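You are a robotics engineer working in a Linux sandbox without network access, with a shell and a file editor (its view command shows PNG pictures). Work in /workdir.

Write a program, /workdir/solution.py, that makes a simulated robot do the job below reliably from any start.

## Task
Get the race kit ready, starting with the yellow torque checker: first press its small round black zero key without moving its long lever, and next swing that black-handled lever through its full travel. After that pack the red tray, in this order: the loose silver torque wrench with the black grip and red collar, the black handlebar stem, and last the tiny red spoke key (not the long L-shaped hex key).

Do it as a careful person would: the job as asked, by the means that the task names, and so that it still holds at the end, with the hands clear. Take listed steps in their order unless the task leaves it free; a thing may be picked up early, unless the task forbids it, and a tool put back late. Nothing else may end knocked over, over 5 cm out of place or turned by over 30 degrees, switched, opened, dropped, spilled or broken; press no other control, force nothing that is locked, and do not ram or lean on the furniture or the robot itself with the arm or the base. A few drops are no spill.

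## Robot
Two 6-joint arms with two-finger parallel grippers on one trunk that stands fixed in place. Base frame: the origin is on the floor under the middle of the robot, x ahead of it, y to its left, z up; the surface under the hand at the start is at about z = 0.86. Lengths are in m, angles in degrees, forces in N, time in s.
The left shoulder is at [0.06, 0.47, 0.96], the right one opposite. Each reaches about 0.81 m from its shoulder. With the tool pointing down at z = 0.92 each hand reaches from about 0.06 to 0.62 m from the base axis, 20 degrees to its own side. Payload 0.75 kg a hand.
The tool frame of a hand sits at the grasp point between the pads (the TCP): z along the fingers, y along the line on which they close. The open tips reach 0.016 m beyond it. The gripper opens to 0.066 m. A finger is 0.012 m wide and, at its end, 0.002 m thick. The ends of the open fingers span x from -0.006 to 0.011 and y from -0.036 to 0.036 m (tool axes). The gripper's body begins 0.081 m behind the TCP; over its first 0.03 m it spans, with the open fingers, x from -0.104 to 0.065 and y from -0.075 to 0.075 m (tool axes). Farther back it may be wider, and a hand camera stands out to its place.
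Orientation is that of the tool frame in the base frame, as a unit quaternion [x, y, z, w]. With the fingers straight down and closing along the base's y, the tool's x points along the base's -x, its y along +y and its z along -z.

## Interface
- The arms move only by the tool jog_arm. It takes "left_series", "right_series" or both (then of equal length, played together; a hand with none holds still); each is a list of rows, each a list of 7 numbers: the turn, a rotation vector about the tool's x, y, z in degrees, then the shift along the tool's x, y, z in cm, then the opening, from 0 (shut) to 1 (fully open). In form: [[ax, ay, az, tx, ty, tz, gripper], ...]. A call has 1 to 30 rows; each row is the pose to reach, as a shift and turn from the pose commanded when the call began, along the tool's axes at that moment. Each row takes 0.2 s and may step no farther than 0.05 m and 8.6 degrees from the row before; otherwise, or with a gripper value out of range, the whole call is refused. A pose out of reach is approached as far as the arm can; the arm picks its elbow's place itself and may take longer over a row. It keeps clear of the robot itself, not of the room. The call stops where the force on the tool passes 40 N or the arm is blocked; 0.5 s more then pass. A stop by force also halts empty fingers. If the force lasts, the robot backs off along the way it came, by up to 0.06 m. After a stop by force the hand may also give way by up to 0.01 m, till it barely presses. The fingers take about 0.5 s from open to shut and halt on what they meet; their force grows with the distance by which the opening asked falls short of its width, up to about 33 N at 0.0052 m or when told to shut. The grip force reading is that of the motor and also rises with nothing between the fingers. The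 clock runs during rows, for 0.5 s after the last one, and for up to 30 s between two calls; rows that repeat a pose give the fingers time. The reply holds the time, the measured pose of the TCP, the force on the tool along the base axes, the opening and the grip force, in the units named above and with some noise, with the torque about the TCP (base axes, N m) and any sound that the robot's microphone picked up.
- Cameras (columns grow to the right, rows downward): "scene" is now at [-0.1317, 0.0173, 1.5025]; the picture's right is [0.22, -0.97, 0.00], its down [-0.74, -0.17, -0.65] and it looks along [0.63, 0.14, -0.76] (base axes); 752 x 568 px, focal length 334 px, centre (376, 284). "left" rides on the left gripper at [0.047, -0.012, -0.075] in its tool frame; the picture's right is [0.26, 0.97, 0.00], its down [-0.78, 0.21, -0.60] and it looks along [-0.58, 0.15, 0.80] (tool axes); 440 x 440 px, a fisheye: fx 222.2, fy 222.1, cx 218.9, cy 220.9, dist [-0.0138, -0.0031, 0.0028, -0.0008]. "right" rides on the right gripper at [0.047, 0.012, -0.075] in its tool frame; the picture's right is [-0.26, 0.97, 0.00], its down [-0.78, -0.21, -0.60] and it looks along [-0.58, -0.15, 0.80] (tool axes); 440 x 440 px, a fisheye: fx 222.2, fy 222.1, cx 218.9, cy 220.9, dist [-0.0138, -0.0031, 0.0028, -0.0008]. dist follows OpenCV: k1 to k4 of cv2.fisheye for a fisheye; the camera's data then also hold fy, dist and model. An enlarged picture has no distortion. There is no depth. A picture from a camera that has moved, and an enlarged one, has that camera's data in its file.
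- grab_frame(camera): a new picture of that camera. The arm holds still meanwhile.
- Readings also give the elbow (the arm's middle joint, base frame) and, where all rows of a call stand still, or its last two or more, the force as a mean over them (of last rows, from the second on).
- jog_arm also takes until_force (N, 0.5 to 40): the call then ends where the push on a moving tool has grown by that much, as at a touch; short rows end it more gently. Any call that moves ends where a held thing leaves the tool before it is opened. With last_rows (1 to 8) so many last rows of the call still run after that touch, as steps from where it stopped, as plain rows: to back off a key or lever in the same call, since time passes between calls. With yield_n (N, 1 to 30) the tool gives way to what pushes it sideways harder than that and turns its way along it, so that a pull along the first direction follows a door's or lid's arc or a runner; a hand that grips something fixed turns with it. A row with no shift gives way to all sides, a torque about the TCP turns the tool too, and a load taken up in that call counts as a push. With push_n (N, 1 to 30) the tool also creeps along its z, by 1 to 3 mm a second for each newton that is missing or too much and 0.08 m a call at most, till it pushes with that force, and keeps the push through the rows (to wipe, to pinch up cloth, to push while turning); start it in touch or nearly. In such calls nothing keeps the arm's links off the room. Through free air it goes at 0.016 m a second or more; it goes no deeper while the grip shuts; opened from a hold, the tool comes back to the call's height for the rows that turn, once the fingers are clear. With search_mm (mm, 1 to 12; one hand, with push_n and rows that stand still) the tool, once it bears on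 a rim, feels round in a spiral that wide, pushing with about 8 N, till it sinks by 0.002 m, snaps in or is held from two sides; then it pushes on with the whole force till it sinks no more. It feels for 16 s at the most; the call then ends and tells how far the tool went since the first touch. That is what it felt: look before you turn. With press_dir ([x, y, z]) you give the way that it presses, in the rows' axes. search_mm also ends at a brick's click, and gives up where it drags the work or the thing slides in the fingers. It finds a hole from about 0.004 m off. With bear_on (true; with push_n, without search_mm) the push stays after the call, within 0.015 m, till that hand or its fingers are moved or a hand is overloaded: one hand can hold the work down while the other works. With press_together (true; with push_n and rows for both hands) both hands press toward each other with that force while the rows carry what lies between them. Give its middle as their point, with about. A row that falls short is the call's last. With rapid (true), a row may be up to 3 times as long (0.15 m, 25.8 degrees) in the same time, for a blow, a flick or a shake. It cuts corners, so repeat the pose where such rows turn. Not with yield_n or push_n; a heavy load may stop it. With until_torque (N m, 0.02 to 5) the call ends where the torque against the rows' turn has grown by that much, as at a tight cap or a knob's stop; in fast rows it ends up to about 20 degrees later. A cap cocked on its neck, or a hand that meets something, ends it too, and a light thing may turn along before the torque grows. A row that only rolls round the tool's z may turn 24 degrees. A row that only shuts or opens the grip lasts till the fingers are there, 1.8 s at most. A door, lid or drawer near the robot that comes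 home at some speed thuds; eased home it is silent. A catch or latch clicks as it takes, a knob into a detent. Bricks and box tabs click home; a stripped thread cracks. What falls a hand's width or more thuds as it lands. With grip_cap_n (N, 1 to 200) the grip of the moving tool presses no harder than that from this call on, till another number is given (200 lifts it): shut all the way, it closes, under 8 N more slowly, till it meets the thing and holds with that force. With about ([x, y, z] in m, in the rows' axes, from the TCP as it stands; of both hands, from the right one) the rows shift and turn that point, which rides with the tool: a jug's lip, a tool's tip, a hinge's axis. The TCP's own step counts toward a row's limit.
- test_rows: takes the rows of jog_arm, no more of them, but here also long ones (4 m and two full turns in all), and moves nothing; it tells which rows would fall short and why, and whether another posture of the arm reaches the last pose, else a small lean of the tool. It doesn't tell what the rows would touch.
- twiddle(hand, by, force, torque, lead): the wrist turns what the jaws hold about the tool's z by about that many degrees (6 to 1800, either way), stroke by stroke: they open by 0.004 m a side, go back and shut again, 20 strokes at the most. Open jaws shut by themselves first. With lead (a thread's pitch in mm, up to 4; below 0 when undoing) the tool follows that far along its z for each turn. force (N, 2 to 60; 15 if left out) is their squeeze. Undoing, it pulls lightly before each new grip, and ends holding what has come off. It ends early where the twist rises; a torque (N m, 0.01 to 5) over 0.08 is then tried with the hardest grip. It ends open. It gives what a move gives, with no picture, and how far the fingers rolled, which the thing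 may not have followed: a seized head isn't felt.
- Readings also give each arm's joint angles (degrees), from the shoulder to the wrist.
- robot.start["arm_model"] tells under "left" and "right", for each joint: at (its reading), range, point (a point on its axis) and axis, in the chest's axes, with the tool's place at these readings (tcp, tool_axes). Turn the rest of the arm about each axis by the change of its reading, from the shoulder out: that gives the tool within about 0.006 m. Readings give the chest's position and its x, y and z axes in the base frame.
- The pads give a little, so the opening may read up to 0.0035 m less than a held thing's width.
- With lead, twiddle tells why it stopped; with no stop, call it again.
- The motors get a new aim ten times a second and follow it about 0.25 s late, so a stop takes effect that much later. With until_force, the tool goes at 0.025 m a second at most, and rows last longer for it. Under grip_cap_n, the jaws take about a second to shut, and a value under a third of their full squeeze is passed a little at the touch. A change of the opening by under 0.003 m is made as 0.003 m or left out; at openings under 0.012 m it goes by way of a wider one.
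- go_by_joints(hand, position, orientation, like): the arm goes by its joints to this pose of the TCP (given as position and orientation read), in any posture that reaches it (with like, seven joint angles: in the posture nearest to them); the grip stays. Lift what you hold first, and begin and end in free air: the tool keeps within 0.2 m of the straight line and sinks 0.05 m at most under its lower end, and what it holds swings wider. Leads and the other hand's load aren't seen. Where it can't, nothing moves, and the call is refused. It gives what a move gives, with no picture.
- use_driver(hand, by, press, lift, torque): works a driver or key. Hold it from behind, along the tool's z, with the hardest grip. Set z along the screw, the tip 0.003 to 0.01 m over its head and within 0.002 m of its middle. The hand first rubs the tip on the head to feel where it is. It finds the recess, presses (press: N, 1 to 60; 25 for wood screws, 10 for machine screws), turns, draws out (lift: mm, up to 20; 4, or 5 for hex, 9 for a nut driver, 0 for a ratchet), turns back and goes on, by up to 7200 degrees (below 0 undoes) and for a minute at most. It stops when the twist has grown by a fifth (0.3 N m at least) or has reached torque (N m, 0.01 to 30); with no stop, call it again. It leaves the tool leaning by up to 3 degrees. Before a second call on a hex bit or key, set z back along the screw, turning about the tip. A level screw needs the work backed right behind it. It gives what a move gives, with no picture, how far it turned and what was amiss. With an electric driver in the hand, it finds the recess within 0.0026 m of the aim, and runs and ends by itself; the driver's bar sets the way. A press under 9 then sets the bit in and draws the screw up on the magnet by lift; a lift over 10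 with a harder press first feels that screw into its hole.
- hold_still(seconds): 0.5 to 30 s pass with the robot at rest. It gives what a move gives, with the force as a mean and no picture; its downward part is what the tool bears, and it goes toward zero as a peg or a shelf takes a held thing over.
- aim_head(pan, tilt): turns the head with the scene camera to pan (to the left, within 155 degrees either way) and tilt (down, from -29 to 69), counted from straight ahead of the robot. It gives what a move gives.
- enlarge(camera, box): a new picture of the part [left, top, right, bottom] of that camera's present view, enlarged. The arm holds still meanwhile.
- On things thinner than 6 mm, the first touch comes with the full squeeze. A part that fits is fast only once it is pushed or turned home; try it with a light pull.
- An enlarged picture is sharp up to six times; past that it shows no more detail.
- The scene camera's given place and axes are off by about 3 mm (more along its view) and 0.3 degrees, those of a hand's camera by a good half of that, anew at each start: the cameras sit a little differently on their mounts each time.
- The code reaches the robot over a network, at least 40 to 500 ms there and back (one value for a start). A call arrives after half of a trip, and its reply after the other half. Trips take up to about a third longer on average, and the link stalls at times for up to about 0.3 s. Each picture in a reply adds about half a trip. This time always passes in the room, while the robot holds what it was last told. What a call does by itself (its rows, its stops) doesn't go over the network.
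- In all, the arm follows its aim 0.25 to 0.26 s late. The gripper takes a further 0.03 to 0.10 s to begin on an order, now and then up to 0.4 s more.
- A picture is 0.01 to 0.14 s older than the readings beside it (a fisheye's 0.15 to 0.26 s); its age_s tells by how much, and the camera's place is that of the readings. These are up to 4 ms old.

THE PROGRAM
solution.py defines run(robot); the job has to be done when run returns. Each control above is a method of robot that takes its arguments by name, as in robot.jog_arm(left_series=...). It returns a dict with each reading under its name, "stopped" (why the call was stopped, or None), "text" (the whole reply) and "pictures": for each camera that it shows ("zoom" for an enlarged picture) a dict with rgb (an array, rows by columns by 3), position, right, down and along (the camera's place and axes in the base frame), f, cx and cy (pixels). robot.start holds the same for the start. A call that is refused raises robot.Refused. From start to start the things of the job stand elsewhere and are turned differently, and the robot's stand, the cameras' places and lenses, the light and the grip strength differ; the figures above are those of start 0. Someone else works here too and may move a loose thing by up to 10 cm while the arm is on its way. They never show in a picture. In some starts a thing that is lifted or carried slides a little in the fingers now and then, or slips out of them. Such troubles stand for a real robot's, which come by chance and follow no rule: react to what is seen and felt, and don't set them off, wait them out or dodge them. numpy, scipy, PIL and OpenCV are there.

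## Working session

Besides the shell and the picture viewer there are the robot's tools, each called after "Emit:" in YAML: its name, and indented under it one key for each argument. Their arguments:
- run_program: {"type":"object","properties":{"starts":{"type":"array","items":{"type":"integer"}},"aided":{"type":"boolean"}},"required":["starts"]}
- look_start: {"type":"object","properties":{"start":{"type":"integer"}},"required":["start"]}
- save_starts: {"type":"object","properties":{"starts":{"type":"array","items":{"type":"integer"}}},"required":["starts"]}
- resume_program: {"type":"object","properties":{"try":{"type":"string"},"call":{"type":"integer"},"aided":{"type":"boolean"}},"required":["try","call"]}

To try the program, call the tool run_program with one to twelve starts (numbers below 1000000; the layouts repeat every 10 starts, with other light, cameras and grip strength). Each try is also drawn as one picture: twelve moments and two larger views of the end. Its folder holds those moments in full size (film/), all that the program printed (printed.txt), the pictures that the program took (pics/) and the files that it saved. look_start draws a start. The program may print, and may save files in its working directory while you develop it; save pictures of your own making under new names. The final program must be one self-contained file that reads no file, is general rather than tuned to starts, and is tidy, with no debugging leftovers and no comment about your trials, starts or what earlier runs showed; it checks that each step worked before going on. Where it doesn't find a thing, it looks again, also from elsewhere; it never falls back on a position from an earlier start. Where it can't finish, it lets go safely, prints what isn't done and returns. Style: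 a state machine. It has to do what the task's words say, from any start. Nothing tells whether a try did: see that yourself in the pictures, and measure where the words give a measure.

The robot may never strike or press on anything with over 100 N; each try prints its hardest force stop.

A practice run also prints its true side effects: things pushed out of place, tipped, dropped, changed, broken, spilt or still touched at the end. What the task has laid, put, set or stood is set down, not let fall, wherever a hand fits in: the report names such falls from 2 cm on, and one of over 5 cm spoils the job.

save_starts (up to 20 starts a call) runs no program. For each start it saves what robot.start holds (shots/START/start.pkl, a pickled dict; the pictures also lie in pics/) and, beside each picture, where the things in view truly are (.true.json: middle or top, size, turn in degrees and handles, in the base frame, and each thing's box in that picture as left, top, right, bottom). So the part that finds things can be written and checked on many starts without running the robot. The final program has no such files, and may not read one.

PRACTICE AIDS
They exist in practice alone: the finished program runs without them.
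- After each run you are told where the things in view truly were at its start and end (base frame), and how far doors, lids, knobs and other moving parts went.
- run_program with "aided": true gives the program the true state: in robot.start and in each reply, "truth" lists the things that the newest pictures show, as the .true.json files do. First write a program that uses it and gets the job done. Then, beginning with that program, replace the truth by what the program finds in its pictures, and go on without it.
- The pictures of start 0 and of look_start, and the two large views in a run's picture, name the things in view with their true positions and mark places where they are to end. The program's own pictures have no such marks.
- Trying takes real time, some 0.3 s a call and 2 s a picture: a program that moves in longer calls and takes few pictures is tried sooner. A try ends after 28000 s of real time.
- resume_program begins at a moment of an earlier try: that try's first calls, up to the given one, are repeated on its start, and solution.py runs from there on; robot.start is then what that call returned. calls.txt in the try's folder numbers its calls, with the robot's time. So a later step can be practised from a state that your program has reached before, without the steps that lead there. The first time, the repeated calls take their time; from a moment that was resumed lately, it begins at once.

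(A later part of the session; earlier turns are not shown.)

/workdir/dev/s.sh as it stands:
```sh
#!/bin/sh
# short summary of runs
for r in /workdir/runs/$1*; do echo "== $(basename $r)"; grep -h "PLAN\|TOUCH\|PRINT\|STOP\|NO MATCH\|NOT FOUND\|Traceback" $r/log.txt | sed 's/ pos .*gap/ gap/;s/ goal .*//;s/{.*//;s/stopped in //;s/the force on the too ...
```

Emit:
run_program:
  starts: [110,111,112,113,114,115,116,117,118,119]

```text
start 110: the program ran to its end; ended at 413 s after 290 calls; force stops 0; side effects: none; picture: runs/021_start110/film.png
truly, at the start (base frame, m): torque checker zero key middle [0.48, -0.078, 0.925], slid to -0.0 (shut 0.0, open 0.004); torque checker lever middle [0.535, -0.168, 0.945], turned to 0.0 degrees (shut 0.0, open 30.0); torque wrench middle [0.384, -0.199, 0.875], turned 151.0 degrees; race tray top [0.36, 0.2, 0.864], turned 0.0 degrees; stem middle [0.561, 0.118, 0.88], turned 102.0 degrees; spoke key middle [0.394, -0.062, 0.867], turned -134.0 degrees; microfibre cloth middle [0.308, -0.043, 0.861], its own corners [[0.235, 0.036, 0.861], [0.231, -0.111, 0.863], [0.378, -0.119, 0.861], [0.382, 0.028, 0.863]], 100% lying open; red race tray middle [0.36, 0.2, 0.885], turned 0.0 degrees
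truly, at the end (base frame, m): torque checker zero key middle [0.48, -0.078, 0.925], slid to -0.0 (shut 0.0, open 0.004); torque checker lever middle [0.535, -0.168, 0.945], turned to 0.0 degrees (shut 0.0, open 30.0); torque wrench middle [0.359, 0.245, 0.88], turned 177.0 degrees; race tray top [0.362, 0.199, 0.864], turned 0.0 degrees; stem middle [0.394, 0.182, 0.885], turned 1.0 degrees; spoke key middle [0.283, 0.184, 0.871], turned -116.0 degrees; red race tray middle [0.362, 0.199, 0.885], turned 0.0 degrees; clamped wheel middle [0.5, -0.76, 1.27], turned to 0.0 degrees (shut 0.0, open 360.0); brake pad middle [0.55, 0.46, 0.862], turned -90.0 degrees; hex key middle [0.571, 0.315, 0.869], turned -80.0 degrees
truly, parts that move: torque checker zero key slides from 0 (shut) to 4 (open) mm: -0 at the start, -0 to 4 on the way, -0 at the end; torque checker lever turns from 0 (shut) to 30 (open) degrees: 0 at the start, 0 to 30 on the way, 0 at the end; clamped wheel turns from 0 (shut) to 360 (open) degrees: 0 at the start, 0 to 0 on the way, 0 at the end; chains drawer slides from 0 (shut) to 470 (open) mm: 0 at the start, 0 to 0 on the way, 0 at the end; spokes drawer slides from 0 (shut) to 470 (open) mm: 0 at the start, 0 to 0 on the way, 0 at the end; axles drawer slides from 0 (shut) to 470 (open) mm: 0 at the start, 0 to 0 on the way, 0 at the end; scale tare key slides from 0 (shut) to 4 (open) mm: -0 at the start, -0 to -0 on the way, -0 at the end; thickness gauge plunger slides from 0 (shut) to 45 (open) mm: -0 at the start, -0 to -0 on the way, -0 at the end
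The race kit is ready.

start 111: the program ran to its end; ended at 442 s after 250 calls; force stops 1, the hardest at 41 N; side effects: none; picture: runs/021_start111/film.png
truly, at the start (base frame, m): torque checker zero key middle [0.48, -0.078, 0.925], slid to -0.0 (shut 0.0, open 0.004); torque checker lever middle [0.535, -0.168, 0.945], turned to 0.0 degrees (shut 0.0, open 30.0); torque wrench middle [0.327, -0.153, 0.876], turned 102.0 degrees; race tray top [0.36, 0.2, 0.864], turned 0.0 degrees; stem middle [0.535, 0.059, 0.88], turned 0.0 degrees; spoke key middle [0.405, -0.187, 0.866], turned 45.0 degrees; microfibre cloth middle [0.308, -0.043, 0.861], its own corners [[0.235, 0.036, 0.861], [0.231, -0.111, 0.863], [0.378, -0.119, 0.861], [0.382, 0.028, 0.863]], 100% lying open; brake pad middle [0.55, 0.46, 0.862], turned -90.0 degrees; red race tray middle [0.36, 0.2, 0.885], turned 0.0 degrees; hex key middle [0.571, 0.315, 0.869], turned -80.0 degrees; brake pad middle [0.6, 0.51, 0.862], turned -60.0 degrees
truly, at the end (base frame, m): torque checker zero key middle [0.48, -0.078, 0.925], slid to -0.0 (shut 0.0, open 0.004); torque checker lever middle [0.535, -0.168, 0.945], turned to 0.0 degrees (shut 0.0, open 30.0); torque wrench middle [0.358, 0.248, 0.88], turned -3.0 degrees; race tray top [0.36, 0.2, 0.864], turned 0.0 degrees; stem middle [0.406, 0.182, 0.885], turned 0.0 degrees; spoke key middle [0.281, 0.166, 0.871], turned 91.0 degrees; clamped wheel middle [0.5, -0.76, 1.27], turned to 0.0 degrees (shut 0.0, open 360.0); red race tray middle [0.36, 0.2, 0.885], turned 0.0 degrees; brake pad middle [0.55, 0.46, 0.862], turned -90.0 degrees
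truly, parts that move: torque checker zero key slides from 0 (shut) to 4 (open) mm: -0 at the start, -0 to 4 on the way, -0 at the end; torque checker lever turns from 0 (shut) to 30 (open) degrees: 0 at the start, 0 to 30 on the way, 0 at the end; clamped wheel turns from 0 (shut) to 360 (open) degrees: 0 at the start, 0 to 0 on the way, 0 at the end; chains drawer slides from 0 (shut) to 470 (open) mm: 0 at the start, 0 to 0 on the way, 0 at the end; spokes drawer slides from 0 (shut) to 470 (open) mm: 0 at the start, 0 to 0 on the way, 0 at the end; bar ends drawer slides from 0 (shut) to 470 (open) mm: 0 at the start, 0 to 0 on the way, 0 at the end; cassettes drawer slides from 0 (shut) to 470 (open) mm: 0 at the start, 0 to 0 on the way, 0 at the end; thickness gauge plunger slides from 0 (shut) to 45 (open) mm: -0 at the start, -0 to -0 on the way, -0 at the end
The race kit is ready.

start 112: the program ran to its end; ended at 521 s after 308 calls; force stops 0; side effects: none; picture: runs/021_start112/film.png
truly, at the start (base frame, m): torque checker zero key middle [0.53, -0.078, 0.925], slid to -0.0 (shut 0.0, open 0.004); torque checker lever middle [0.585, -0.168, 0.945], turned to 0.0 degrees (shut 0.0, open 30.0); torque wrench middle [0.332, -0.183, 0.876], turned -83.0 degrees; race tray top [0.41, 0.2, 0.864], turned 0.0 degrees; stem middle [0.585, 0.059, 0.88], turned 0.0 degrees; spoke key middle [0.518, -0.169, 0.866], turned -57.0 degrees; microfibre cloth middle [0.358, -0.043, 0.861], its own corners [[0.285, 0.036, 0.861], [0.281, -0.111, 0.863], [0.428, -0.119, 0.861], [0.432, 0.028, 0.863]], 100% lying open; red race tray middle [0.41, 0.2, 0.885], turned 0.0 degrees; brake pad middle [0.6, 0.46, 0.862], turned -90.0 degrees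; hex key middle [0.621, 0.315, 0.869], turned -80.0 degrees
truly, at the end (base frame, m): torque checker zero key middle [0.53, -0.078, 0.925], slid to -0.0 (shut 0.0, open 0.004); torque checker lever middle [0.585, -0.168, 0.945], turned to 0.1 degrees (shut 0.0, open 30.0); torque wrench middle [0.413, 0.252, 0.88], turned -3.0 degrees; race tray top [0.412, 0.2, 0.864], turned 0.0 degrees; stem middle [0.459, 0.181, 0.885], turned 0.0 degrees; spoke key middle [0.335, 0.187, 0.871], turned -30.0 degrees; red race tray middle [0.412, 0.2, 0.885], turned 0.0 degrees; clamped wheel middle [0.55, -0.76, 1.27], turned to 0.0 degrees (shut 0.0, open 360.0)
truly, parts that move: torque checker zero key slides from 0 (shut) to 4 (open) mm: -0 at the start, -0 to 4 on the way, -0 at the end; torque checker lever turns from 0 (shut) to 30 (open) degrees: 0 at the start, 0 to 30 on the way, 0.1 at the end; clamped wheel turns from 0 (shut) to 360 (open) degrees: 0 at the start, 0 to 0 on the way, 0 at the end; chains drawer slides from 0 (shut) to 470 (open) mm: 0 at the start, 0 to 0 on the way, 0 at the end; cassettes drawer slides from 0 (shut) to 470 (open) mm: 0 at the start, 0 to 0 on the way, 0 at the end; chainrings drawer slides from 0 (shut) to 470 (open) mm: 0 at the start, 0 to 0 on the way, 0 at the end; thickness gauge plunger slides from 0 (shut) to 45 (open) mm: -0 at the start, -0 to -0 on the way, -0 at the end
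The race kit is ready.

start 113: the program ran to its end; ended at 543 s after 302 calls; force stops 0; side effects: none; picture: runs/021_start113/film.png
truly, at the start (base frame, m): torque checker zero key middle [0.48, -0.078, 0.925], slid to -0.0 (shut 0.0, open 0.004); torque checker lever middle [0.535, -0.168, 0.945], turned to 0.0 degrees (shut 0.0, open 30.0); torque wrench middle [0.284, -0.177, 0.876], turned 108.0 degrees; race tray top [0.36, 0.2, 0.864], turned 0.0 degrees; stem middle [0.535, 0.059, 0.88], turned 0.0 degrees; spoke key middle [0.472, -0.147, 0.866], turned -94.0 degrees; red race tray middle [0.36, 0.2, 0.885], turned 0.0 degrees; microfibre cloth middle [0.308, -0.043, 0.861], its own corners [[0.235, 0.036, 0.861], [0.231, -0.111, 0.864], [0.378, -0.119, 0.861], [0.382, 0.028, 0.863]], 100% lying open
truly, at the end (base frame, m): torque checker zero key middle [0.48, -0.078, 0.925], slid to -0.0 (shut 0.0, open 0.004); torque checker lever middle [0.535, -0.168, 0.945], turned to 0.0 degrees (shut 0.0, open 30.0); torque wrench middle [0.366, 0.246, 0.88], turned -180.0 degrees; race tray top [0.361, 0.2, 0.864], turned 0.0 degrees; stem middle [0.409, 0.183, 0.885], turned 0.0 degrees; spoke key middle [0.282, 0.169, 0.871], turned -2.0 degrees; clamped wheel middle [0.5, -0.76, 1.27], turned to 0.0 degrees (shut 0.0, open 360.0); red race tray middle [0.361, 0.2, 0.885], turned 0.0 degrees; brake pad middle [0.55, 0.46, 0.862], turned -90.0 degrees; hex key middle [0.571, 0.315, 0.869], turned -80.0 degrees
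truly, parts that move: torque checker zero key slides from 0 (shut) to 4 (open) mm: -0 at the start, -0 to 4 on the way, -0 at the end; torque checker lever turns from 0 (shut) to 30 (open) degrees: 0 at the start, 0 to 30 on the way, 0 at the end; clamped wheel turns from 0 (shut) to 360 (open) degrees: 0 at the start, 0 to 0 on the way, 0 at the end; chains drawer slides from 0 (shut) to 470 (open) mm: 0 at the start, 0 to 0 on the way, 0 at the end; spokes drawer slides from 0 (shut) to 470 (open) mm: 0 at the start, 0 to 0 on the way, 0 at the end; scale tare key slides from 0 (shut) to 4 (open) mm: -0 at the start, -0 to -0 on the way, -0 at the end; thickness gauge plunger slides from 0 (shut) to 45 (open) mm: -0 at the start, -0 to -0 on the way, -0 at the end; bar ends drawer slides from 0 (shut) to 470 (open) mm: 0 at the start, 0 to 0 on the way, 0 at the end
grasp: the spoke key is not where it was
The race kit is ready.

start 114: the program ran to its end; ended at 511 s after 329 calls; force stops 0; side effects: none; picture: runs/021_start114/film.png
truly, at the start (base frame, m): torque checker zero key middle [0.48, -0.078, 0.925], slid to -0.0 (shut 0.0, open 0.004); torque checker lever middle [0.535, -0.168, 0.945], turned to 0.0 degrees (shut 0.0, open 30.0); torque wrench middle [0.3, -0.241, 0.876], turned 90.0 degrees; race tray top [0.36, 0.2, 0.864], turned 0.0 degrees; stem middle [0.535, 0.059, 0.88], turned 0.0 degrees; spoke key middle [0.4, -0.1, 0.867], turned 0.0 degrees; microfibre cloth middle [0.308, -0.043, 0.861], its own corners [[0.235, 0.036, 0.861], [0.231, -0.111, 0.863], [0.378, -0.119, 0.861], [0.382, 0.028, 0.863]], 100% lying open; brake pad middle [0.55, 0.46, 0.862], turned -90.0 degrees; red race tray middle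 [0.36, 0.2, 0.885], turned 0.0 degrees; hex key middle [0.571, 0.315, 0.869], turned -80.0 degrees; brake pad middle [0.6, 0.51, 0.862], turned -60.0 degrees
truly, at the end (base frame, m): torque checker zero key middle [0.48, -0.078, 0.925], slid to -0.0 (shut 0.0, open 0.004); torque checker lever middle [0.535, -0.168, 0.945], turned to 0.0 degrees (shut 0.0, open 30.0); torque wrench middle [0.363, 0.244, 0.88], turned 179.0 degrees; race tray top [0.355, 0.198, 0.864], turned -1.0 degrees; stem middle [0.403, 0.182, 0.885], turned -1.0 degrees; spoke key middle [0.276, 0.152, 0.871], turned 89.0 degrees; red race tray middle [0.355, 0.198, 0.885], turned -1.0 degrees; clamped wheel middle [0.5, -0.76, 1.27], turned to 0.0 degrees (shut 0.0, open 360.0); brake pad middle [0.55, 0.46, 0.862], turned -90.0 degrees; hex key middle [0.571, 0.315, 0.869], turned -80.0 degrees
truly, parts that move: torque checker zero key slides from 0 (shut) to 4 (open) mm: -0 at the start, -0 to 4 on the way, -0 at the end; torque checker lever turns from 0 (shut) to 30 (open) degrees: 0 at the start, 0 to 30 on the way, 0 at the end; clamped wheel turns from 0 (shut) to 360 (open) degrees: 0 at the start, 0 to 0 on the way, 0 at the end; chains drawer slides from 0 (shut) to 470 (open) mm: 0 at the start, 0 to 0 on the way, 0 at the end; spokes drawer slides from 0 (shut) to 470 (open) mm: 0 at the start, 0 to 0 on the way, 0 at the end; axles drawer slides from 0 (shut) to 470 (open) mm: 0 at the start, 0 to 0 on the way, 0 at the end; scale tare key slides from 0 (shut) to 4 (open) mm: -0 at the start, -0 to -0 on the way, -0 at the end; bar ends drawer slides from 0 (shut) to 470 (open) mm: 0 at the start, 0 to 0 on the way, 0 at the end
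The race kit is ready.

start 115: the program ran to its end; ended at 441 s after 309 calls; force stops 0; side effects: none; picture: runs/021_start115/film.png
truly, at the start (base frame, m): torque checker zero key middle [0.48, -0.078, 0.925], slid to -0.0 (shut 0.0, open 0.004); torque checker lever middle [0.535, -0.168, 0.945], turned to 0.0 degrees (shut 0.0, open 30.0); torque wrench middle [0.368, -0.279, 0.875], turned -160.0 degrees; race tray top [0.328, 0.208, 0.864], turned 91.0 degrees; stem middle [0.535, 0.059, 0.88], turned 0.0 degrees; spoke key middle [0.373, -0.127, 0.867], turned 168.0 degrees; microfibre cloth middle [0.308, -0.043, 0.861], its own corners [[0.235, 0.036, 0.861], [0.231, -0.111, 0.863], [0.378, -0.119, 0.861], [0.382, 0.028, 0.863]], 100% lying open; brake pad middle [0.55, 0.46, 0.862], turned -90.0 degrees; red race tray middle [0.328, 0.208, 0.885], turned 91.0 degrees; hex key middle [0.571, 0.315, 0.869], turned -80.0 degrees; brake pad middle [0.6, 0.51, 0.862], turned -60.0 degrees
truly, at the end (base frame, m): torque checker zero key middle [0.48, -0.078, 0.925], slid to -0.0 (shut 0.0, open 0.004); torque checker lever middle [0.535, -0.168, 0.945], turned to 0.1 degrees (shut 0.0, open 30.0); torque wrench middle [0.376, 0.209, 0.88], turned -85.0 degrees; race tray top [0.329, 0.207, 0.864], turned 92.0 degrees; stem middle [0.297, 0.254, 0.885], turned -74.0 degrees; spoke key middle [0.3, 0.142, 0.871], turned -180.0 degrees; red race tray middle [0.329, 0.207, 0.885], turned 92.0 degrees; clamped wheel middle [0.5, -0.76, 1.27], turned to 0.0 degrees (shut 0.0, open 360.0); brake pad middle [0.55, 0.46, 0.862], turned -90.0 degrees; hex key middle [0.571, 0.315, 0.869], turned -80.0 degrees
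truly, parts that move: torque checker zero key slides from 0 (shut) to 4 (open) mm: -0 at the start, -0 to 4 on the way, -0 at the end; torque checker lever turns from 0 (shut) to 30 (open) degrees: 0 at the start, 0 to 30 on the way, 0.1 at the end; clamped wheel turns from 0 (shut) to 360 (open) degrees: 0 at the start, 0 to 0 on the way, 0 at the end; chains drawer slides from 0 (shut) to 470 (open) mm: 0 at the start, 0 to 0 on the way, 0 at the end; spokes drawer slides from 0 (shut) to 470 (open) mm: 0 at the start, 0 to 0 on the way, 0 at the end; scale tare key slides from 0 (shut) to 4 (open) mm: -0 at the start, -0 to -0 on the way, -0 at the end; thickness gauge plunger slides from 0 (shut) to 45 (open) mm: -0 at the start, -0 to -0 on the way, -0 at the end; bar ends drawer slides from 0 (shut) to 470 (open) mm: 0 at the start, 0 to 0 on the way, 0 at the end
grasp: the spoke key is not in the fingers
The race kit is ready.

start 116: the program ran to its end; ended at 436 s after 294 calls; force stops 2, the hardest at 45 N; side effects: none; picture: runs/021_start116/film.png
truly, at the start (base frame, m): torque checker zero key middle [0.48, -0.078, 0.925], slid to -0.0 (shut 0.0, open 0.004); torque checker lever middle [0.535, -0.168, 0.945], turned to 0.0 degrees (shut 0.0, open 30.0); torque wrench middle [0.375, -0.178, 0.875], turned -173.0 degrees; race tray top [0.36, 0.2, 0.864], turned 0.0 degrees; stem middle [0.535, 0.059, 0.88], turned 0.0 degrees; spoke key middle [0.397, 0.005, 0.867], turned -125.0 degrees; microfibre cloth middle [0.308, -0.043, 0.861], its own corners [[0.235, 0.036, 0.861], [0.231, -0.111, 0.863], [0.378, -0.119, 0.861], [0.382, 0.028, 0.863]], 100% lying open; brake pad middle [0.55, 0.46, 0.862], turned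 -90.0 degrees; red race tray middle [0.36, 0.2, 0.885], turned 0.0 degrees; hex key middle [0.571, 0.315, 0.869], turned -80.0 degrees; brake pad middle [0.6, 0.51, 0.862], turned -60.0 degrees
truly, at the end (base frame, m): torque checker zero key middle [0.48, -0.078, 0.925], slid to -0.0 (shut 0.0, open 0.004); torque checker lever middle [0.535, -0.168, 0.945], turned to 0.1 degrees (shut 0.0, open 30.0); torque wrench middle [0.364, 0.248, 0.88], turned 177.0 degrees; race tray top [0.362, 0.201, 0.864], turned 0.0 degrees; stem middle [0.408, 0.184, 0.885], turned 0.0 degrees; spoke key middle [0.285, 0.167, 0.871], turned -129.0 degrees; red race tray middle [0.362, 0.201, 0.885], turned 0.0 degrees; brake pad middle [0.55, 0.46, 0.862], turned -90.0 degrees; clamped wheel middle [0.5, -0.76, 1.27], turned to 0.0 degrees (shut 0.0, open 360.0); hex key middle [0.571, 0.315, 0.869], turned -80.0 degrees
truly, parts that move: torque checker zero key slides from 0 (shut) to 4 (open) mm: -0 at the start, -0 to 4 on the way, -0 at the end; torque checker lever turns from 0 (shut) to 30 (open) degrees: 0 at the start, 0 to 30 on the way, 0.1 at the end; clamped wheel turns from 0 (shut) to 360 (open) degrees: 0 at the start, 0 to 0 on the way, 0 at the end; chains drawer slides from 0 (shut) to 470 (open) mm: 0 at the start, 0 to 0 on the way, 0 at the end; spokes drawer slides from 0 (shut) to 470 (open) mm: 0 at the start, 0 to 0 on the way, 0 at the end; scale tare key slides from 0 (shut) to 4 (open) mm: -0 at the start, -0 to -0 on the way, -0 at the end; bar ends drawer slides from 0 (shut) to 470 (open) mm: 0 at the start, 0 to 0 on the way, 0 at the end; cassettes drawer slides from 0 (shut) to 470 (open) mm: 0 at the start, 0 to 0 on the way, 0 at the end
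The race kit is ready.

start 117: the program ran to its end; ended at 487 s after 290 calls; force stops 0; side effects: none; picture: runs/021_start117/film.png
truly, at the start (base frame, m): torque checker zero key middle [0.48, -0.078, 0.925], slid to -0.0 (shut 0.0, open 0.004); torque checker lever middle [0.535, -0.168, 0.945], turned to 0.0 degrees (shut 0.0, open 30.0); torque wrench middle [0.39, -0.259, 0.875], turned -176.0 degrees; race tray top [0.36, 0.2, 0.864], turned 0.0 degrees; stem middle [0.535, 0.059, 0.88], turned 0.0 degrees; spoke key middle [0.412, -0.194, 0.866], turned 28.0 degrees; red race tray middle [0.36, 0.2, 0.885], turned 0.0 degrees; microfibre cloth middle [0.308, -0.043, 0.861], its own corners [[0.235, 0.036, 0.861], [0.231, -0.111, 0.863], [0.378, -0.119, 0.861], [0.382, 0.028, 0.863]], 100% lying open
truly, at the end (base frame, m): torque checker zero key middle [0.48, -0.078, 0.925], slid to -0.0 (shut 0.0, open 0.004); torque checker lever middle [0.535, -0.168, 0.945], turned to 0.0 degrees (shut 0.0, open 30.0); torque wrench middle [0.363, 0.25, 0.88], turned 177.0 degrees; race tray top [0.36, 0.202, 0.864], turned -1.0 degrees; stem middle [0.406, 0.186, 0.885], turned 0.0 degrees; spoke key middle [0.279, 0.177, 0.871], turned 88.0 degrees; red race tray middle [0.36, 0.202, 0.885], turned -1.0 degrees; clamped wheel middle [0.5, -0.76, 1.27], turned to 0.0 degrees (shut 0.0, open 360.0); brake pad middle [0.55, 0.46, 0.862], turned -90.0 degrees; hex key middle [0.571, 0.315, 0.869], turned -80.0 degrees
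truly, parts that move: torque checker zero key slides from 0 (shut) to 4 (open) mm: -0 at the start, -0 to 4 on the way, -0 at the end; torque checker lever turns from 0 (shut) to 30 (open) degrees: 0 at the start, 0 to 30 on the way, 0 at the end; clamped wheel turns from 0 (shut) to 360 (open) degrees: 0 at the start, 0 to 0 on the way, 0 at the end; chains drawer slides from 0 (shut) to 470 (open) mm: 0 at the start, 0 to 0 on the way, 0 at the end; spokes drawer slides from 0 (shut) to 470 (open) mm: 0 at the start, 0 to 0 on the way, 0 at the end; axles drawer slides from 0 (shut) to 470 (open) mm: 0 at the start, 0 to 0 on the way, 0 at the end; scale tare key slides from 0 (shut) to 4 (open) mm: -0 at the start, -0 to -0 on the way, -0 at the end; bar ends drawer slides from 0 (shut) to 470 (open) mm: 0 at the start, 0 to 0 on the way, 0 at the end
The race kit is ready.

start 118: the program ran to its end; ended at 420 s after 245 calls; force stops 1, the hardest at 40 N; side effects: none; picture: runs/021_start118/film.png
truly, at the start (base frame, m): torque checker zero key middle [0.53, -0.128, 0.925], slid to -0.0 (shut 0.0, open 0.004); torque checker lever middle [0.585, -0.218, 0.945], turned to 0.0 degrees (shut 0.0, open 30.0); torque wrench middle [0.342, -0.248, 0.876], turned 100.0 degrees; race tray top [0.382, 0.146, 0.864], turned 92.0 degrees; stem middle [0.595, 0.059, 0.88], turned 120.0 degrees; spoke key middle [0.532, -0.229, 0.866], turned -40.0 degrees; microfibre cloth middle [0.358, -0.093, 0.861], its own corners [[0.285, -0.014, 0.861], [0.281, -0.161, 0.864], [0.428, -0.169, 0.861], [0.432, -0.022, 0.863]], 100% lying open; brake pad middle [0.6, 0.41, 0.862], turned -90.0 degrees; red race tray middle [0.382, 0.146, 0.885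], turned 92.0 degrees
truly, at the end (base frame, m): torque checker zero key middle [0.53, -0.128, 0.925], slid to -0.0 (shut 0.0, open 0.004); torque checker lever middle [0.585, -0.218, 0.945], turned to 0.0 degrees (shut 0.0, open 30.0); torque wrench middle [0.336, 0.144, 0.88], turned 92.0 degrees; race tray top [0.383, 0.151, 0.864], turned 92.0 degrees; stem middle [0.416, 0.181, 0.885], turned 92.0 degrees; spoke key middle [0.605, -0.29, 0.866], turned -39.0 degrees
truly, parts that move: torque checker zero key slides from 0 (shut) to 4 (open) mm: -0 at the start, -0 to 4 on the way, -0 at the end; torque checker lever turns from 0 (shut) to 30 (open) degrees: 0 at the start, 0 to 30 on the way, 0 at the end; chains drawer slides from 0 (shut) to 470 (open) mm: 0 at the start, 0 to 0 on the way, 0 at the end; spokes drawer slides from 0 (shut) to 470 (open) mm: 0 at the start, 0 to 0 on the way, 0 at the end; bar ends drawer slides from 0 (shut) to 470 (open) mm: 0 at the start, 0 to 0 on the way, 0 at the end; scale tare key slides from 0 (shut) to 4 (open) mm: -0 at the start, -0 to -0 on the way, -0 at the end; cassettes drawer slides from 0 (shut) to 470 (open) mm: 0 at the start, 0 to 0 on the way, 0 at the end; chainrings drawer slides from 0 (shut) to 470 (open) mm: 0 at the start, 0 to 0 on the way, 0 at the end
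grasp: the spoke key is not where it was
shove: no hand can get at the spoke key where it lies
shove: no hand can get at the spoke key where it lies
shove: no hand can get at the spoke key where it lies
shove: no hand can get at the spoke key where it lies
shove: no hand can get at the spoke key where it lies
shove: no hand can get at the spoke key where it lies
shove: no hand can get at the spoke key where it lies
shove: no hand can get at the spoke key where it lies
shove: no hand can get at the spoke key where it lies
shove: no hand can get at the spoke key where it lies
Not done: pack the spoke key

start 119: the program ran to its end; ended at 479 s after 332 calls; force stops 0; side effects: none; picture: runs/021_start119/film.png
truly, at the start (base frame, m): torque checker zero key middle [0.48, -0.078, 0.925], slid to -0.0 (shut 0.0, open 0.004); torque checker lever middle [0.535, -0.168, 0.945], turned to 0.0 degrees (shut 0.0, open 30.0); torque wrench middle [0.375, -0.237, 0.876], turned 105.0 degrees; race tray top [0.347, 0.241, 0.864], turned 4.0 degrees; stem middle [0.526, 0.077, 0.88], turned 176.0 degrees; spoke key middle [0.453, -0.142, 0.866], turned -95.0 degrees; microfibre cloth middle [0.308, -0.043, 0.861], its own corners [[0.235, 0.036, 0.861], [0.231, -0.111, 0.863], [0.378, -0.119, 0.861], [0.382, 0.028, 0.863]], 100% lying open; red race tray middle [0.347, 0.241, 0.885], turned 4.0 degrees
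truly, at the end (base frame, m): torque checker zero key middle [0.48, -0.078, 0.925], slid to -0.0 (shut 0.0, open 0.004); torque checker lever middle [0.535, -0.168, 0.945], turned to 0.1 degrees (shut 0.0, open 30.0); torque wrench middle [0.35, 0.277, 0.88], turned -178.0 degrees; race tray top [0.349, 0.24, 0.864], turned 4.0 degrees; stem middle [0.402, 0.21, 0.885], turned 169.0 degrees; spoke key middle [0.273, 0.218, 0.871], turned -101.0 degrees; red race tray middle [0.349, 0.24, 0.885], turned 4.0 degrees; brake pad middle [0.55, 0.46, 0.862], turned -90.0 degrees; clamped wheel middle [0.5, -0.76, 1.27], turned to 0.0 degrees (shut 0.0, open 360.0); hex key middle [0.571, 0.315, 0.869], turned -80.0 degrees
truly, parts that move: torque checker zero key slides from 0 (shut) to 4 (open) mm: -0 at the start, -0 to 4 on the way, -0 at the end; torque checker lever turns from 0 (shut) to 30 (open) degrees: 0 at the start, 0 to 30 on the way, 0.1 at the end; clamped wheel turns from 0 (shut) to 360 (open) degrees: 0 at the start, 0 to 0 on the way, 0 at the end; chains drawer slides from 0 (shut) to 470 (open) mm: 0 at the start, 0 to 0 on the way, 0 at the end; spokes drawer slides from 0 (shut) to 470 (open) mm: 0 at the start, 0 to 0 on the way, 0 at the end; bar ends drawer slides from 0 (shut) to 470 (open) mm: 0 at the start, 0 to 0 on the way, 0 at the end; scale tare key slides from 0 (shut) to 4 (open) mm: -0 at the start, -0 to -0 on the way, -0 at the end; mounts drawer slides from 0 (shut) to 470 (open) mm: 0 at the start, 0 to 0 on the way, 0 at the end
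The race kit is ready.
```

```bash
cd /workdir; dev/s.sh 021 14
```

```text
== 021_start110
#28 TOUCH True tips by reading -0.7 by camera -0.2 [-0.8 1.2 0.5 -0.1 -0.1 0.1] shift [0. -0. 0.4] seat [0.2 0.3 0.2]
#52 TOUCH True tips by reading -1.6 by camera -0.6 [-0.7 0.2 1.1 0.1 -0.1 0.] shift [-0. 0. 1.] seat [0.4 0.4 0.6]
#113 PLAN wrench right relay cost 8.0 tilt0 roll0 open 46 spare 166/140 -> 93/70 room 43
#156 PLAN wrench left tray cost 5.1 tilt20 roll0 open 46 spare 83/87 -> 272/239 room 21
#200 PLAN stem left tray cost 12.3 tilt37 roll20 open 57 spare 21/32 -> 72/53 room 7
#221 look NO MATCH shift [0. 0. 0.] [0. 0. 0.]
#246 PLAN spoke key left tray cost 7.6 tilt28 roll0 open 62 spare 42/24 -> 282/251 room 7
#271 look NO MATCH shift [0. 0. 0.] [0. 0. 0.]
PRINT The race kit is ready.
== 021_start111
#27 t51 calibrate/feel_bench/descend/move r n1 gap 65.8 spare 380 STOP row 1 (right hand):  41 N 
#30 TOUCH True tips by reading -1.7 by camera -0.6 [-1.2 0.2 1.1 -0. 0.1 0.] shift [-0. -0. 0.9] seat [0.4 0.1 0.4]
#54 TOUCH True tips by reading -1.0 by camera -1.3 [0.2 -0.1 -0.3 -0. -0.1 -0.] shift [0. 0. 0.9] seat [-0.1 0.1 1.3]
#116 PLAN wrench left tray cost 7.6 tilt40 roll0 open 46 spare 68/111 -> 89/73 room 41
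#160 PLAN stem left tray cost 10.3 tilt23 roll20 open 57 spare 25/19 -> 152/125 room 6
#207 PLAN spoke key right tray cost 4.0 tilt36 roll-1 open 62 spare 266/241 -> 44/28 room 45
PRINT The race kit is ready.
== 021_start112
#89 PLAN wrench right relay cost 9.0 tilt5 roll-2 open 46 spare 204/176 -> 89/67 room 45
#132 PLAN wrench left tray cost 6.3 tilt24 roll0 open 46 spare 74/86 -> 255/225 room 45
#175 PLAN stem left tray cost 20.9 tilt31 roll24 open 57 spare 21/23 -> 145/120 room 5
#221 PLAN spoke key right relay cost 5.8 tilt20 roll0 open 62 spare 116/94 -> 80/59 room 16
#265 PLAN spoke key left tray cost 1.6 tilt8 roll0 open 62 spare 57/35 -> 221/190 room 20
PRINT The race kit is ready.
== 021_start113
#28 TOUCH True tips by reading -0.2 by camera 0.4 [-0.9 0.2 0.6 0.1 -0.1 0.] shift [-0. -0. 0.4] seat [0.3 0.2 -0.4]
#51 TOUCH True tips by reading -0.5 by camera 0.6 [-1.1 -0.8 1.2 0.3 -0.2 -0.] shift [-0. 0. 0.2] seat [0.4 -0.3 -0.8]
#110 PLAN wrench right relay cost 7.7 tilt2 roll2 open 46 spare 232/201 -> 91/69 room 45
#154 PLAN wrench left tray cost 5.3 tilt20 roll0 open 46 spare 85/89 -> 270/237 room 41
#196 PLAN stem left tray cost 9.9 tilt23 roll20 open 57 spare 28/22 -> 156/129 room 6
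#241 PLAN spoke key right relay cost 8.0 tilt6 roll6 open 52 spare 91/69 -> 71/49 room 10
PRINT grasp: the spoke key is not where it was
#258 PLAN spoke key right tray cost 3.8 tilt36 roll0 open 62 spare 251/226 -> 44/28 room 45
#282 look NO MATCH shift [0. 0. 0.] [0. 0. 0.]
PRINT The race kit is ready.
== 021_start114
#28 TOUCH True tips by reading -0.5 by camera 0.7 [-1. 0.7 1.2 0.1 -0.2 0.1] shift [-0. -0. 0.2] seat [0.9 0.2 -0.9]
#51 TOUCH True tips by reading 0.3 by camera 1.5 [-1. -0.4 1.3 0.1 0. 0.1] shift [0. -0. -0.5] seat [0.4 -0. -1.6]
#112 PLAN wrench right relay cost 8.3 tilt4 roll0 open 46 spare 258/226 -> 92/70 room 45
#155 PLAN wrench left tray cost 5.7 tilt24 roll0 open 46 spare 88/67 -> 275/242 room 42
#197 PLAN stem left tray cost 10.2 tilt23 roll20 open 57 spare 26/20 -> 155/128 room 6
#243 PLAN spoke key right relay cost 5.0 tilt24 roll0 open 62 spare 139/117 -> 70/50 room 13
#286 PLAN spoke key left tray cost 0.0 tilt4 roll0 open 62 spare 84/62 -> 190/162 room 13
#309 look NO MATCH shift [0. 0. 0.] [0. 0. 0.]
PRINT The race kit is ready.
== 021_start115
#28 TOUCH True tips by reading 1.1 by camera 1.9 [-1.4 -0.2 0.7 0.1 -0.1 -0.] shift [0.1 0. -1.1] seat [0.1 -0.1 -1.9]
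#52 TOUCH True tips by reading 0.7 by camera 2.3 [-1.7 -0.2 1.6 0.1 0.1 -0.] shift [0. -0. -0.7] seat [0.9 0.2 -2.5]
#112 PLAN wrench right relay cost 9.3 tilt0 roll0 open 46 spare 219/190 -> 137/112 room 45
#156 PLAN wrench left tray cost 7.1 tilt28 roll0 open 46 spare 68/86 -> 243/215 room 23
#197 PLAN stem left tray cost 7.5 tilt25 roll-20 open 57 spare 41/39 -> 298/260 room 6
#222 look NO MATCH shift [0. 0. 0.] [0. 0. 0.]
#241 PLAN spoke key right tray cost 3.5 tilt28 roll0 open 62 spare 174/151 -> 46/27 room 36
#259 t368 grasp/move r n7 gap 0.0 spare 153 STOP row 6 (right hand): the held thing left the tool
PRINT grasp: the spoke key is not in the fingers
#266 PLAN spoke key right tray cost 3.6 tilt36 roll0 open 62 spare 219/197 -> 60/43 room 13
PRINT The race kit is ready.
== 021_start116
#27 t44 calibrate/feel_bench/descend/move r n1 gap 65.6 spare 378 STOP row 1 (right hand):  45 N 
#30 TOUCH True tips by reading -0.1 by camera -0.4 [0.4 0.1 -0.3 -0. -0.2 0.] shift [-0. -0. 0.4] seat [-0.2 -0.1 0.6]
#53 t87 calibrate/feel_bench/descend/move l n1 gap 66.0 spare 370 STOP row 1 (left hand):  41 N 
#55 TOUCH True tips by reading 0.6 by camera -0.7 [0.6 1.4 -1.3 0.1 -0.1 0.1] shift [0. 0. 0.2] seat [-0.6 0.8 0.8]
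#117 PLAN wrench right relay cost 7.7 tilt4 roll0 open 46 spare 144/119 -> 89/67 room 44
#160 PLAN wrench left tray cost 5.0 tilt20 roll0 open 46 spare 85/89 -> 277/244 room 26
#203 PLAN stem left tray cost 9.1 tilt23 roll20 open 57 spare 30/24 -> 159/132 room 7
#251 PLAN spoke key left tray cost 4.3 tilt16 roll0 open 62 spare 61/40 -> 258/226 room 11
PRINT The race kit is ready.
== 021_start117
#28 TOUCH True tips by reading 0.5 by camera 0.2 [-0.6 0. -0.4 -0.2 0. 0.] shift [-0. -0. 0.2] seat [0.1 -0.2 -0.3]
#50 TOUCH True tips by reading 1.0 by camera 2.1 [-1.3 -0.7 1.2 0.2 -0. -0.] shift [0. -0.1 -0.7] seat [0.8 -0.3 -2.3]
#110 PLAN wrench right relay cost 9.0 tilt4 roll0 open 46 spare 135/107 -> 91/69 room 20
#157 PLAN wrench left tray cost 5.6 tilt20 roll0 open 46 spare 82/87 -> 271/238 room 42
#200 PLAN stem left tray cost 10.3 tilt25 roll20 open 57 spare 38/33 -> 172/145 room 7
#247 PLAN spoke key right tray cost 4.0 tilt36 roll0 open 62 spare 267/241 -> 44/28 room 42
#270 look NO MATCH shift [0. 0. 0.] [0. 0. 0.]
PRINT The race kit is ready.
== 021_start118
#28 TOUCH True tips by reading 0.2 by camera -0.2 [1.3 -0.5 -0.4 -0. -0.1 -0.1] shift [0. 0. -0.6] seat [-1.2 -0.3 0.7]
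#53 TOUCH True tips by reading -2.1 by camera -3.0 [-0.3 -0.7 -0.8 0.1 -0.2 -0.] shift [0.1 0.1 2.5] seat [0.2 -0.3 2.8]
#95 t140 swing_lever/draw r n4 gap 24.2 spare 260 STOP row 4 (right hand):  40 N 
#110 PLAN wrench right tray cost 7.1 tilt40 roll2 open 46 spare 287/262 -> 63/47 room 43
#157 PLAN stem left tray cost 3.3 tilt33 roll8 open 64 spare 36/60 -> 201/177 room 13
#177 look NO MATCH shift [0. 0. 0.] [0. 0. 0.]
#200 PLAN spoke key right tray cost 4.5 tilt28 roll0 open 62 spare 165/142 -> 40/22 room 12
PRINT grasp: the spoke key is not where it was
NO PLAN
PRINT shove: no hand can get at the spoke key where it lies
NO PLAN
PRINT shove: no hand can get at the spoke key where it lies
NO PLAN
PRINT shove: no hand can get at the spoke key where it lies
== 021_start119
#28 TOUCH True tips by reading 0.9 by camera 1.0 [-0.8 1.4 0.3 -0.3 -0.1 -0.1] shift [0. 0.1 -0.9] seat [-0.1 0.6 -0.9]
#53 TOUCH True tips by reading -2.0 by camera -1.0 [-1. -0.6 1. -0.1 -0.2 -0.] shift [-0. 0. 1.3] seat [0.5 0. 0.8]
#114 PLAN wrench right relay cost 7.6 tilt12 roll-2 open 46 spare 216/187 -> 93/71 room 45
#157 PLAN wrench left tray cost 4.0 tilt20 roll0 open 46 spare 99/77 -> 296/261 room 45
#201 PLAN stem left tray cost 4.6 tilt20 roll0 open 50 spare 50/49 -> 231/202 room 8
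#222 look NO MATCH shift [0. 0. 0.] [0. 0. 0.]
#246 PLAN spoke key right relay cost 5.8 tilt24 roll1 open 62 spare 147/125 -> 71/51 room 7
#290 PLAN spoke key left tray cost 0.0 tilt0 roll0 open 62 spare 88/65 -> 257/225 room 27
#314 look NO MATCH shift [0. 0. 0.] [0. 0. 0.]
PRINT The race kit is ready.
```

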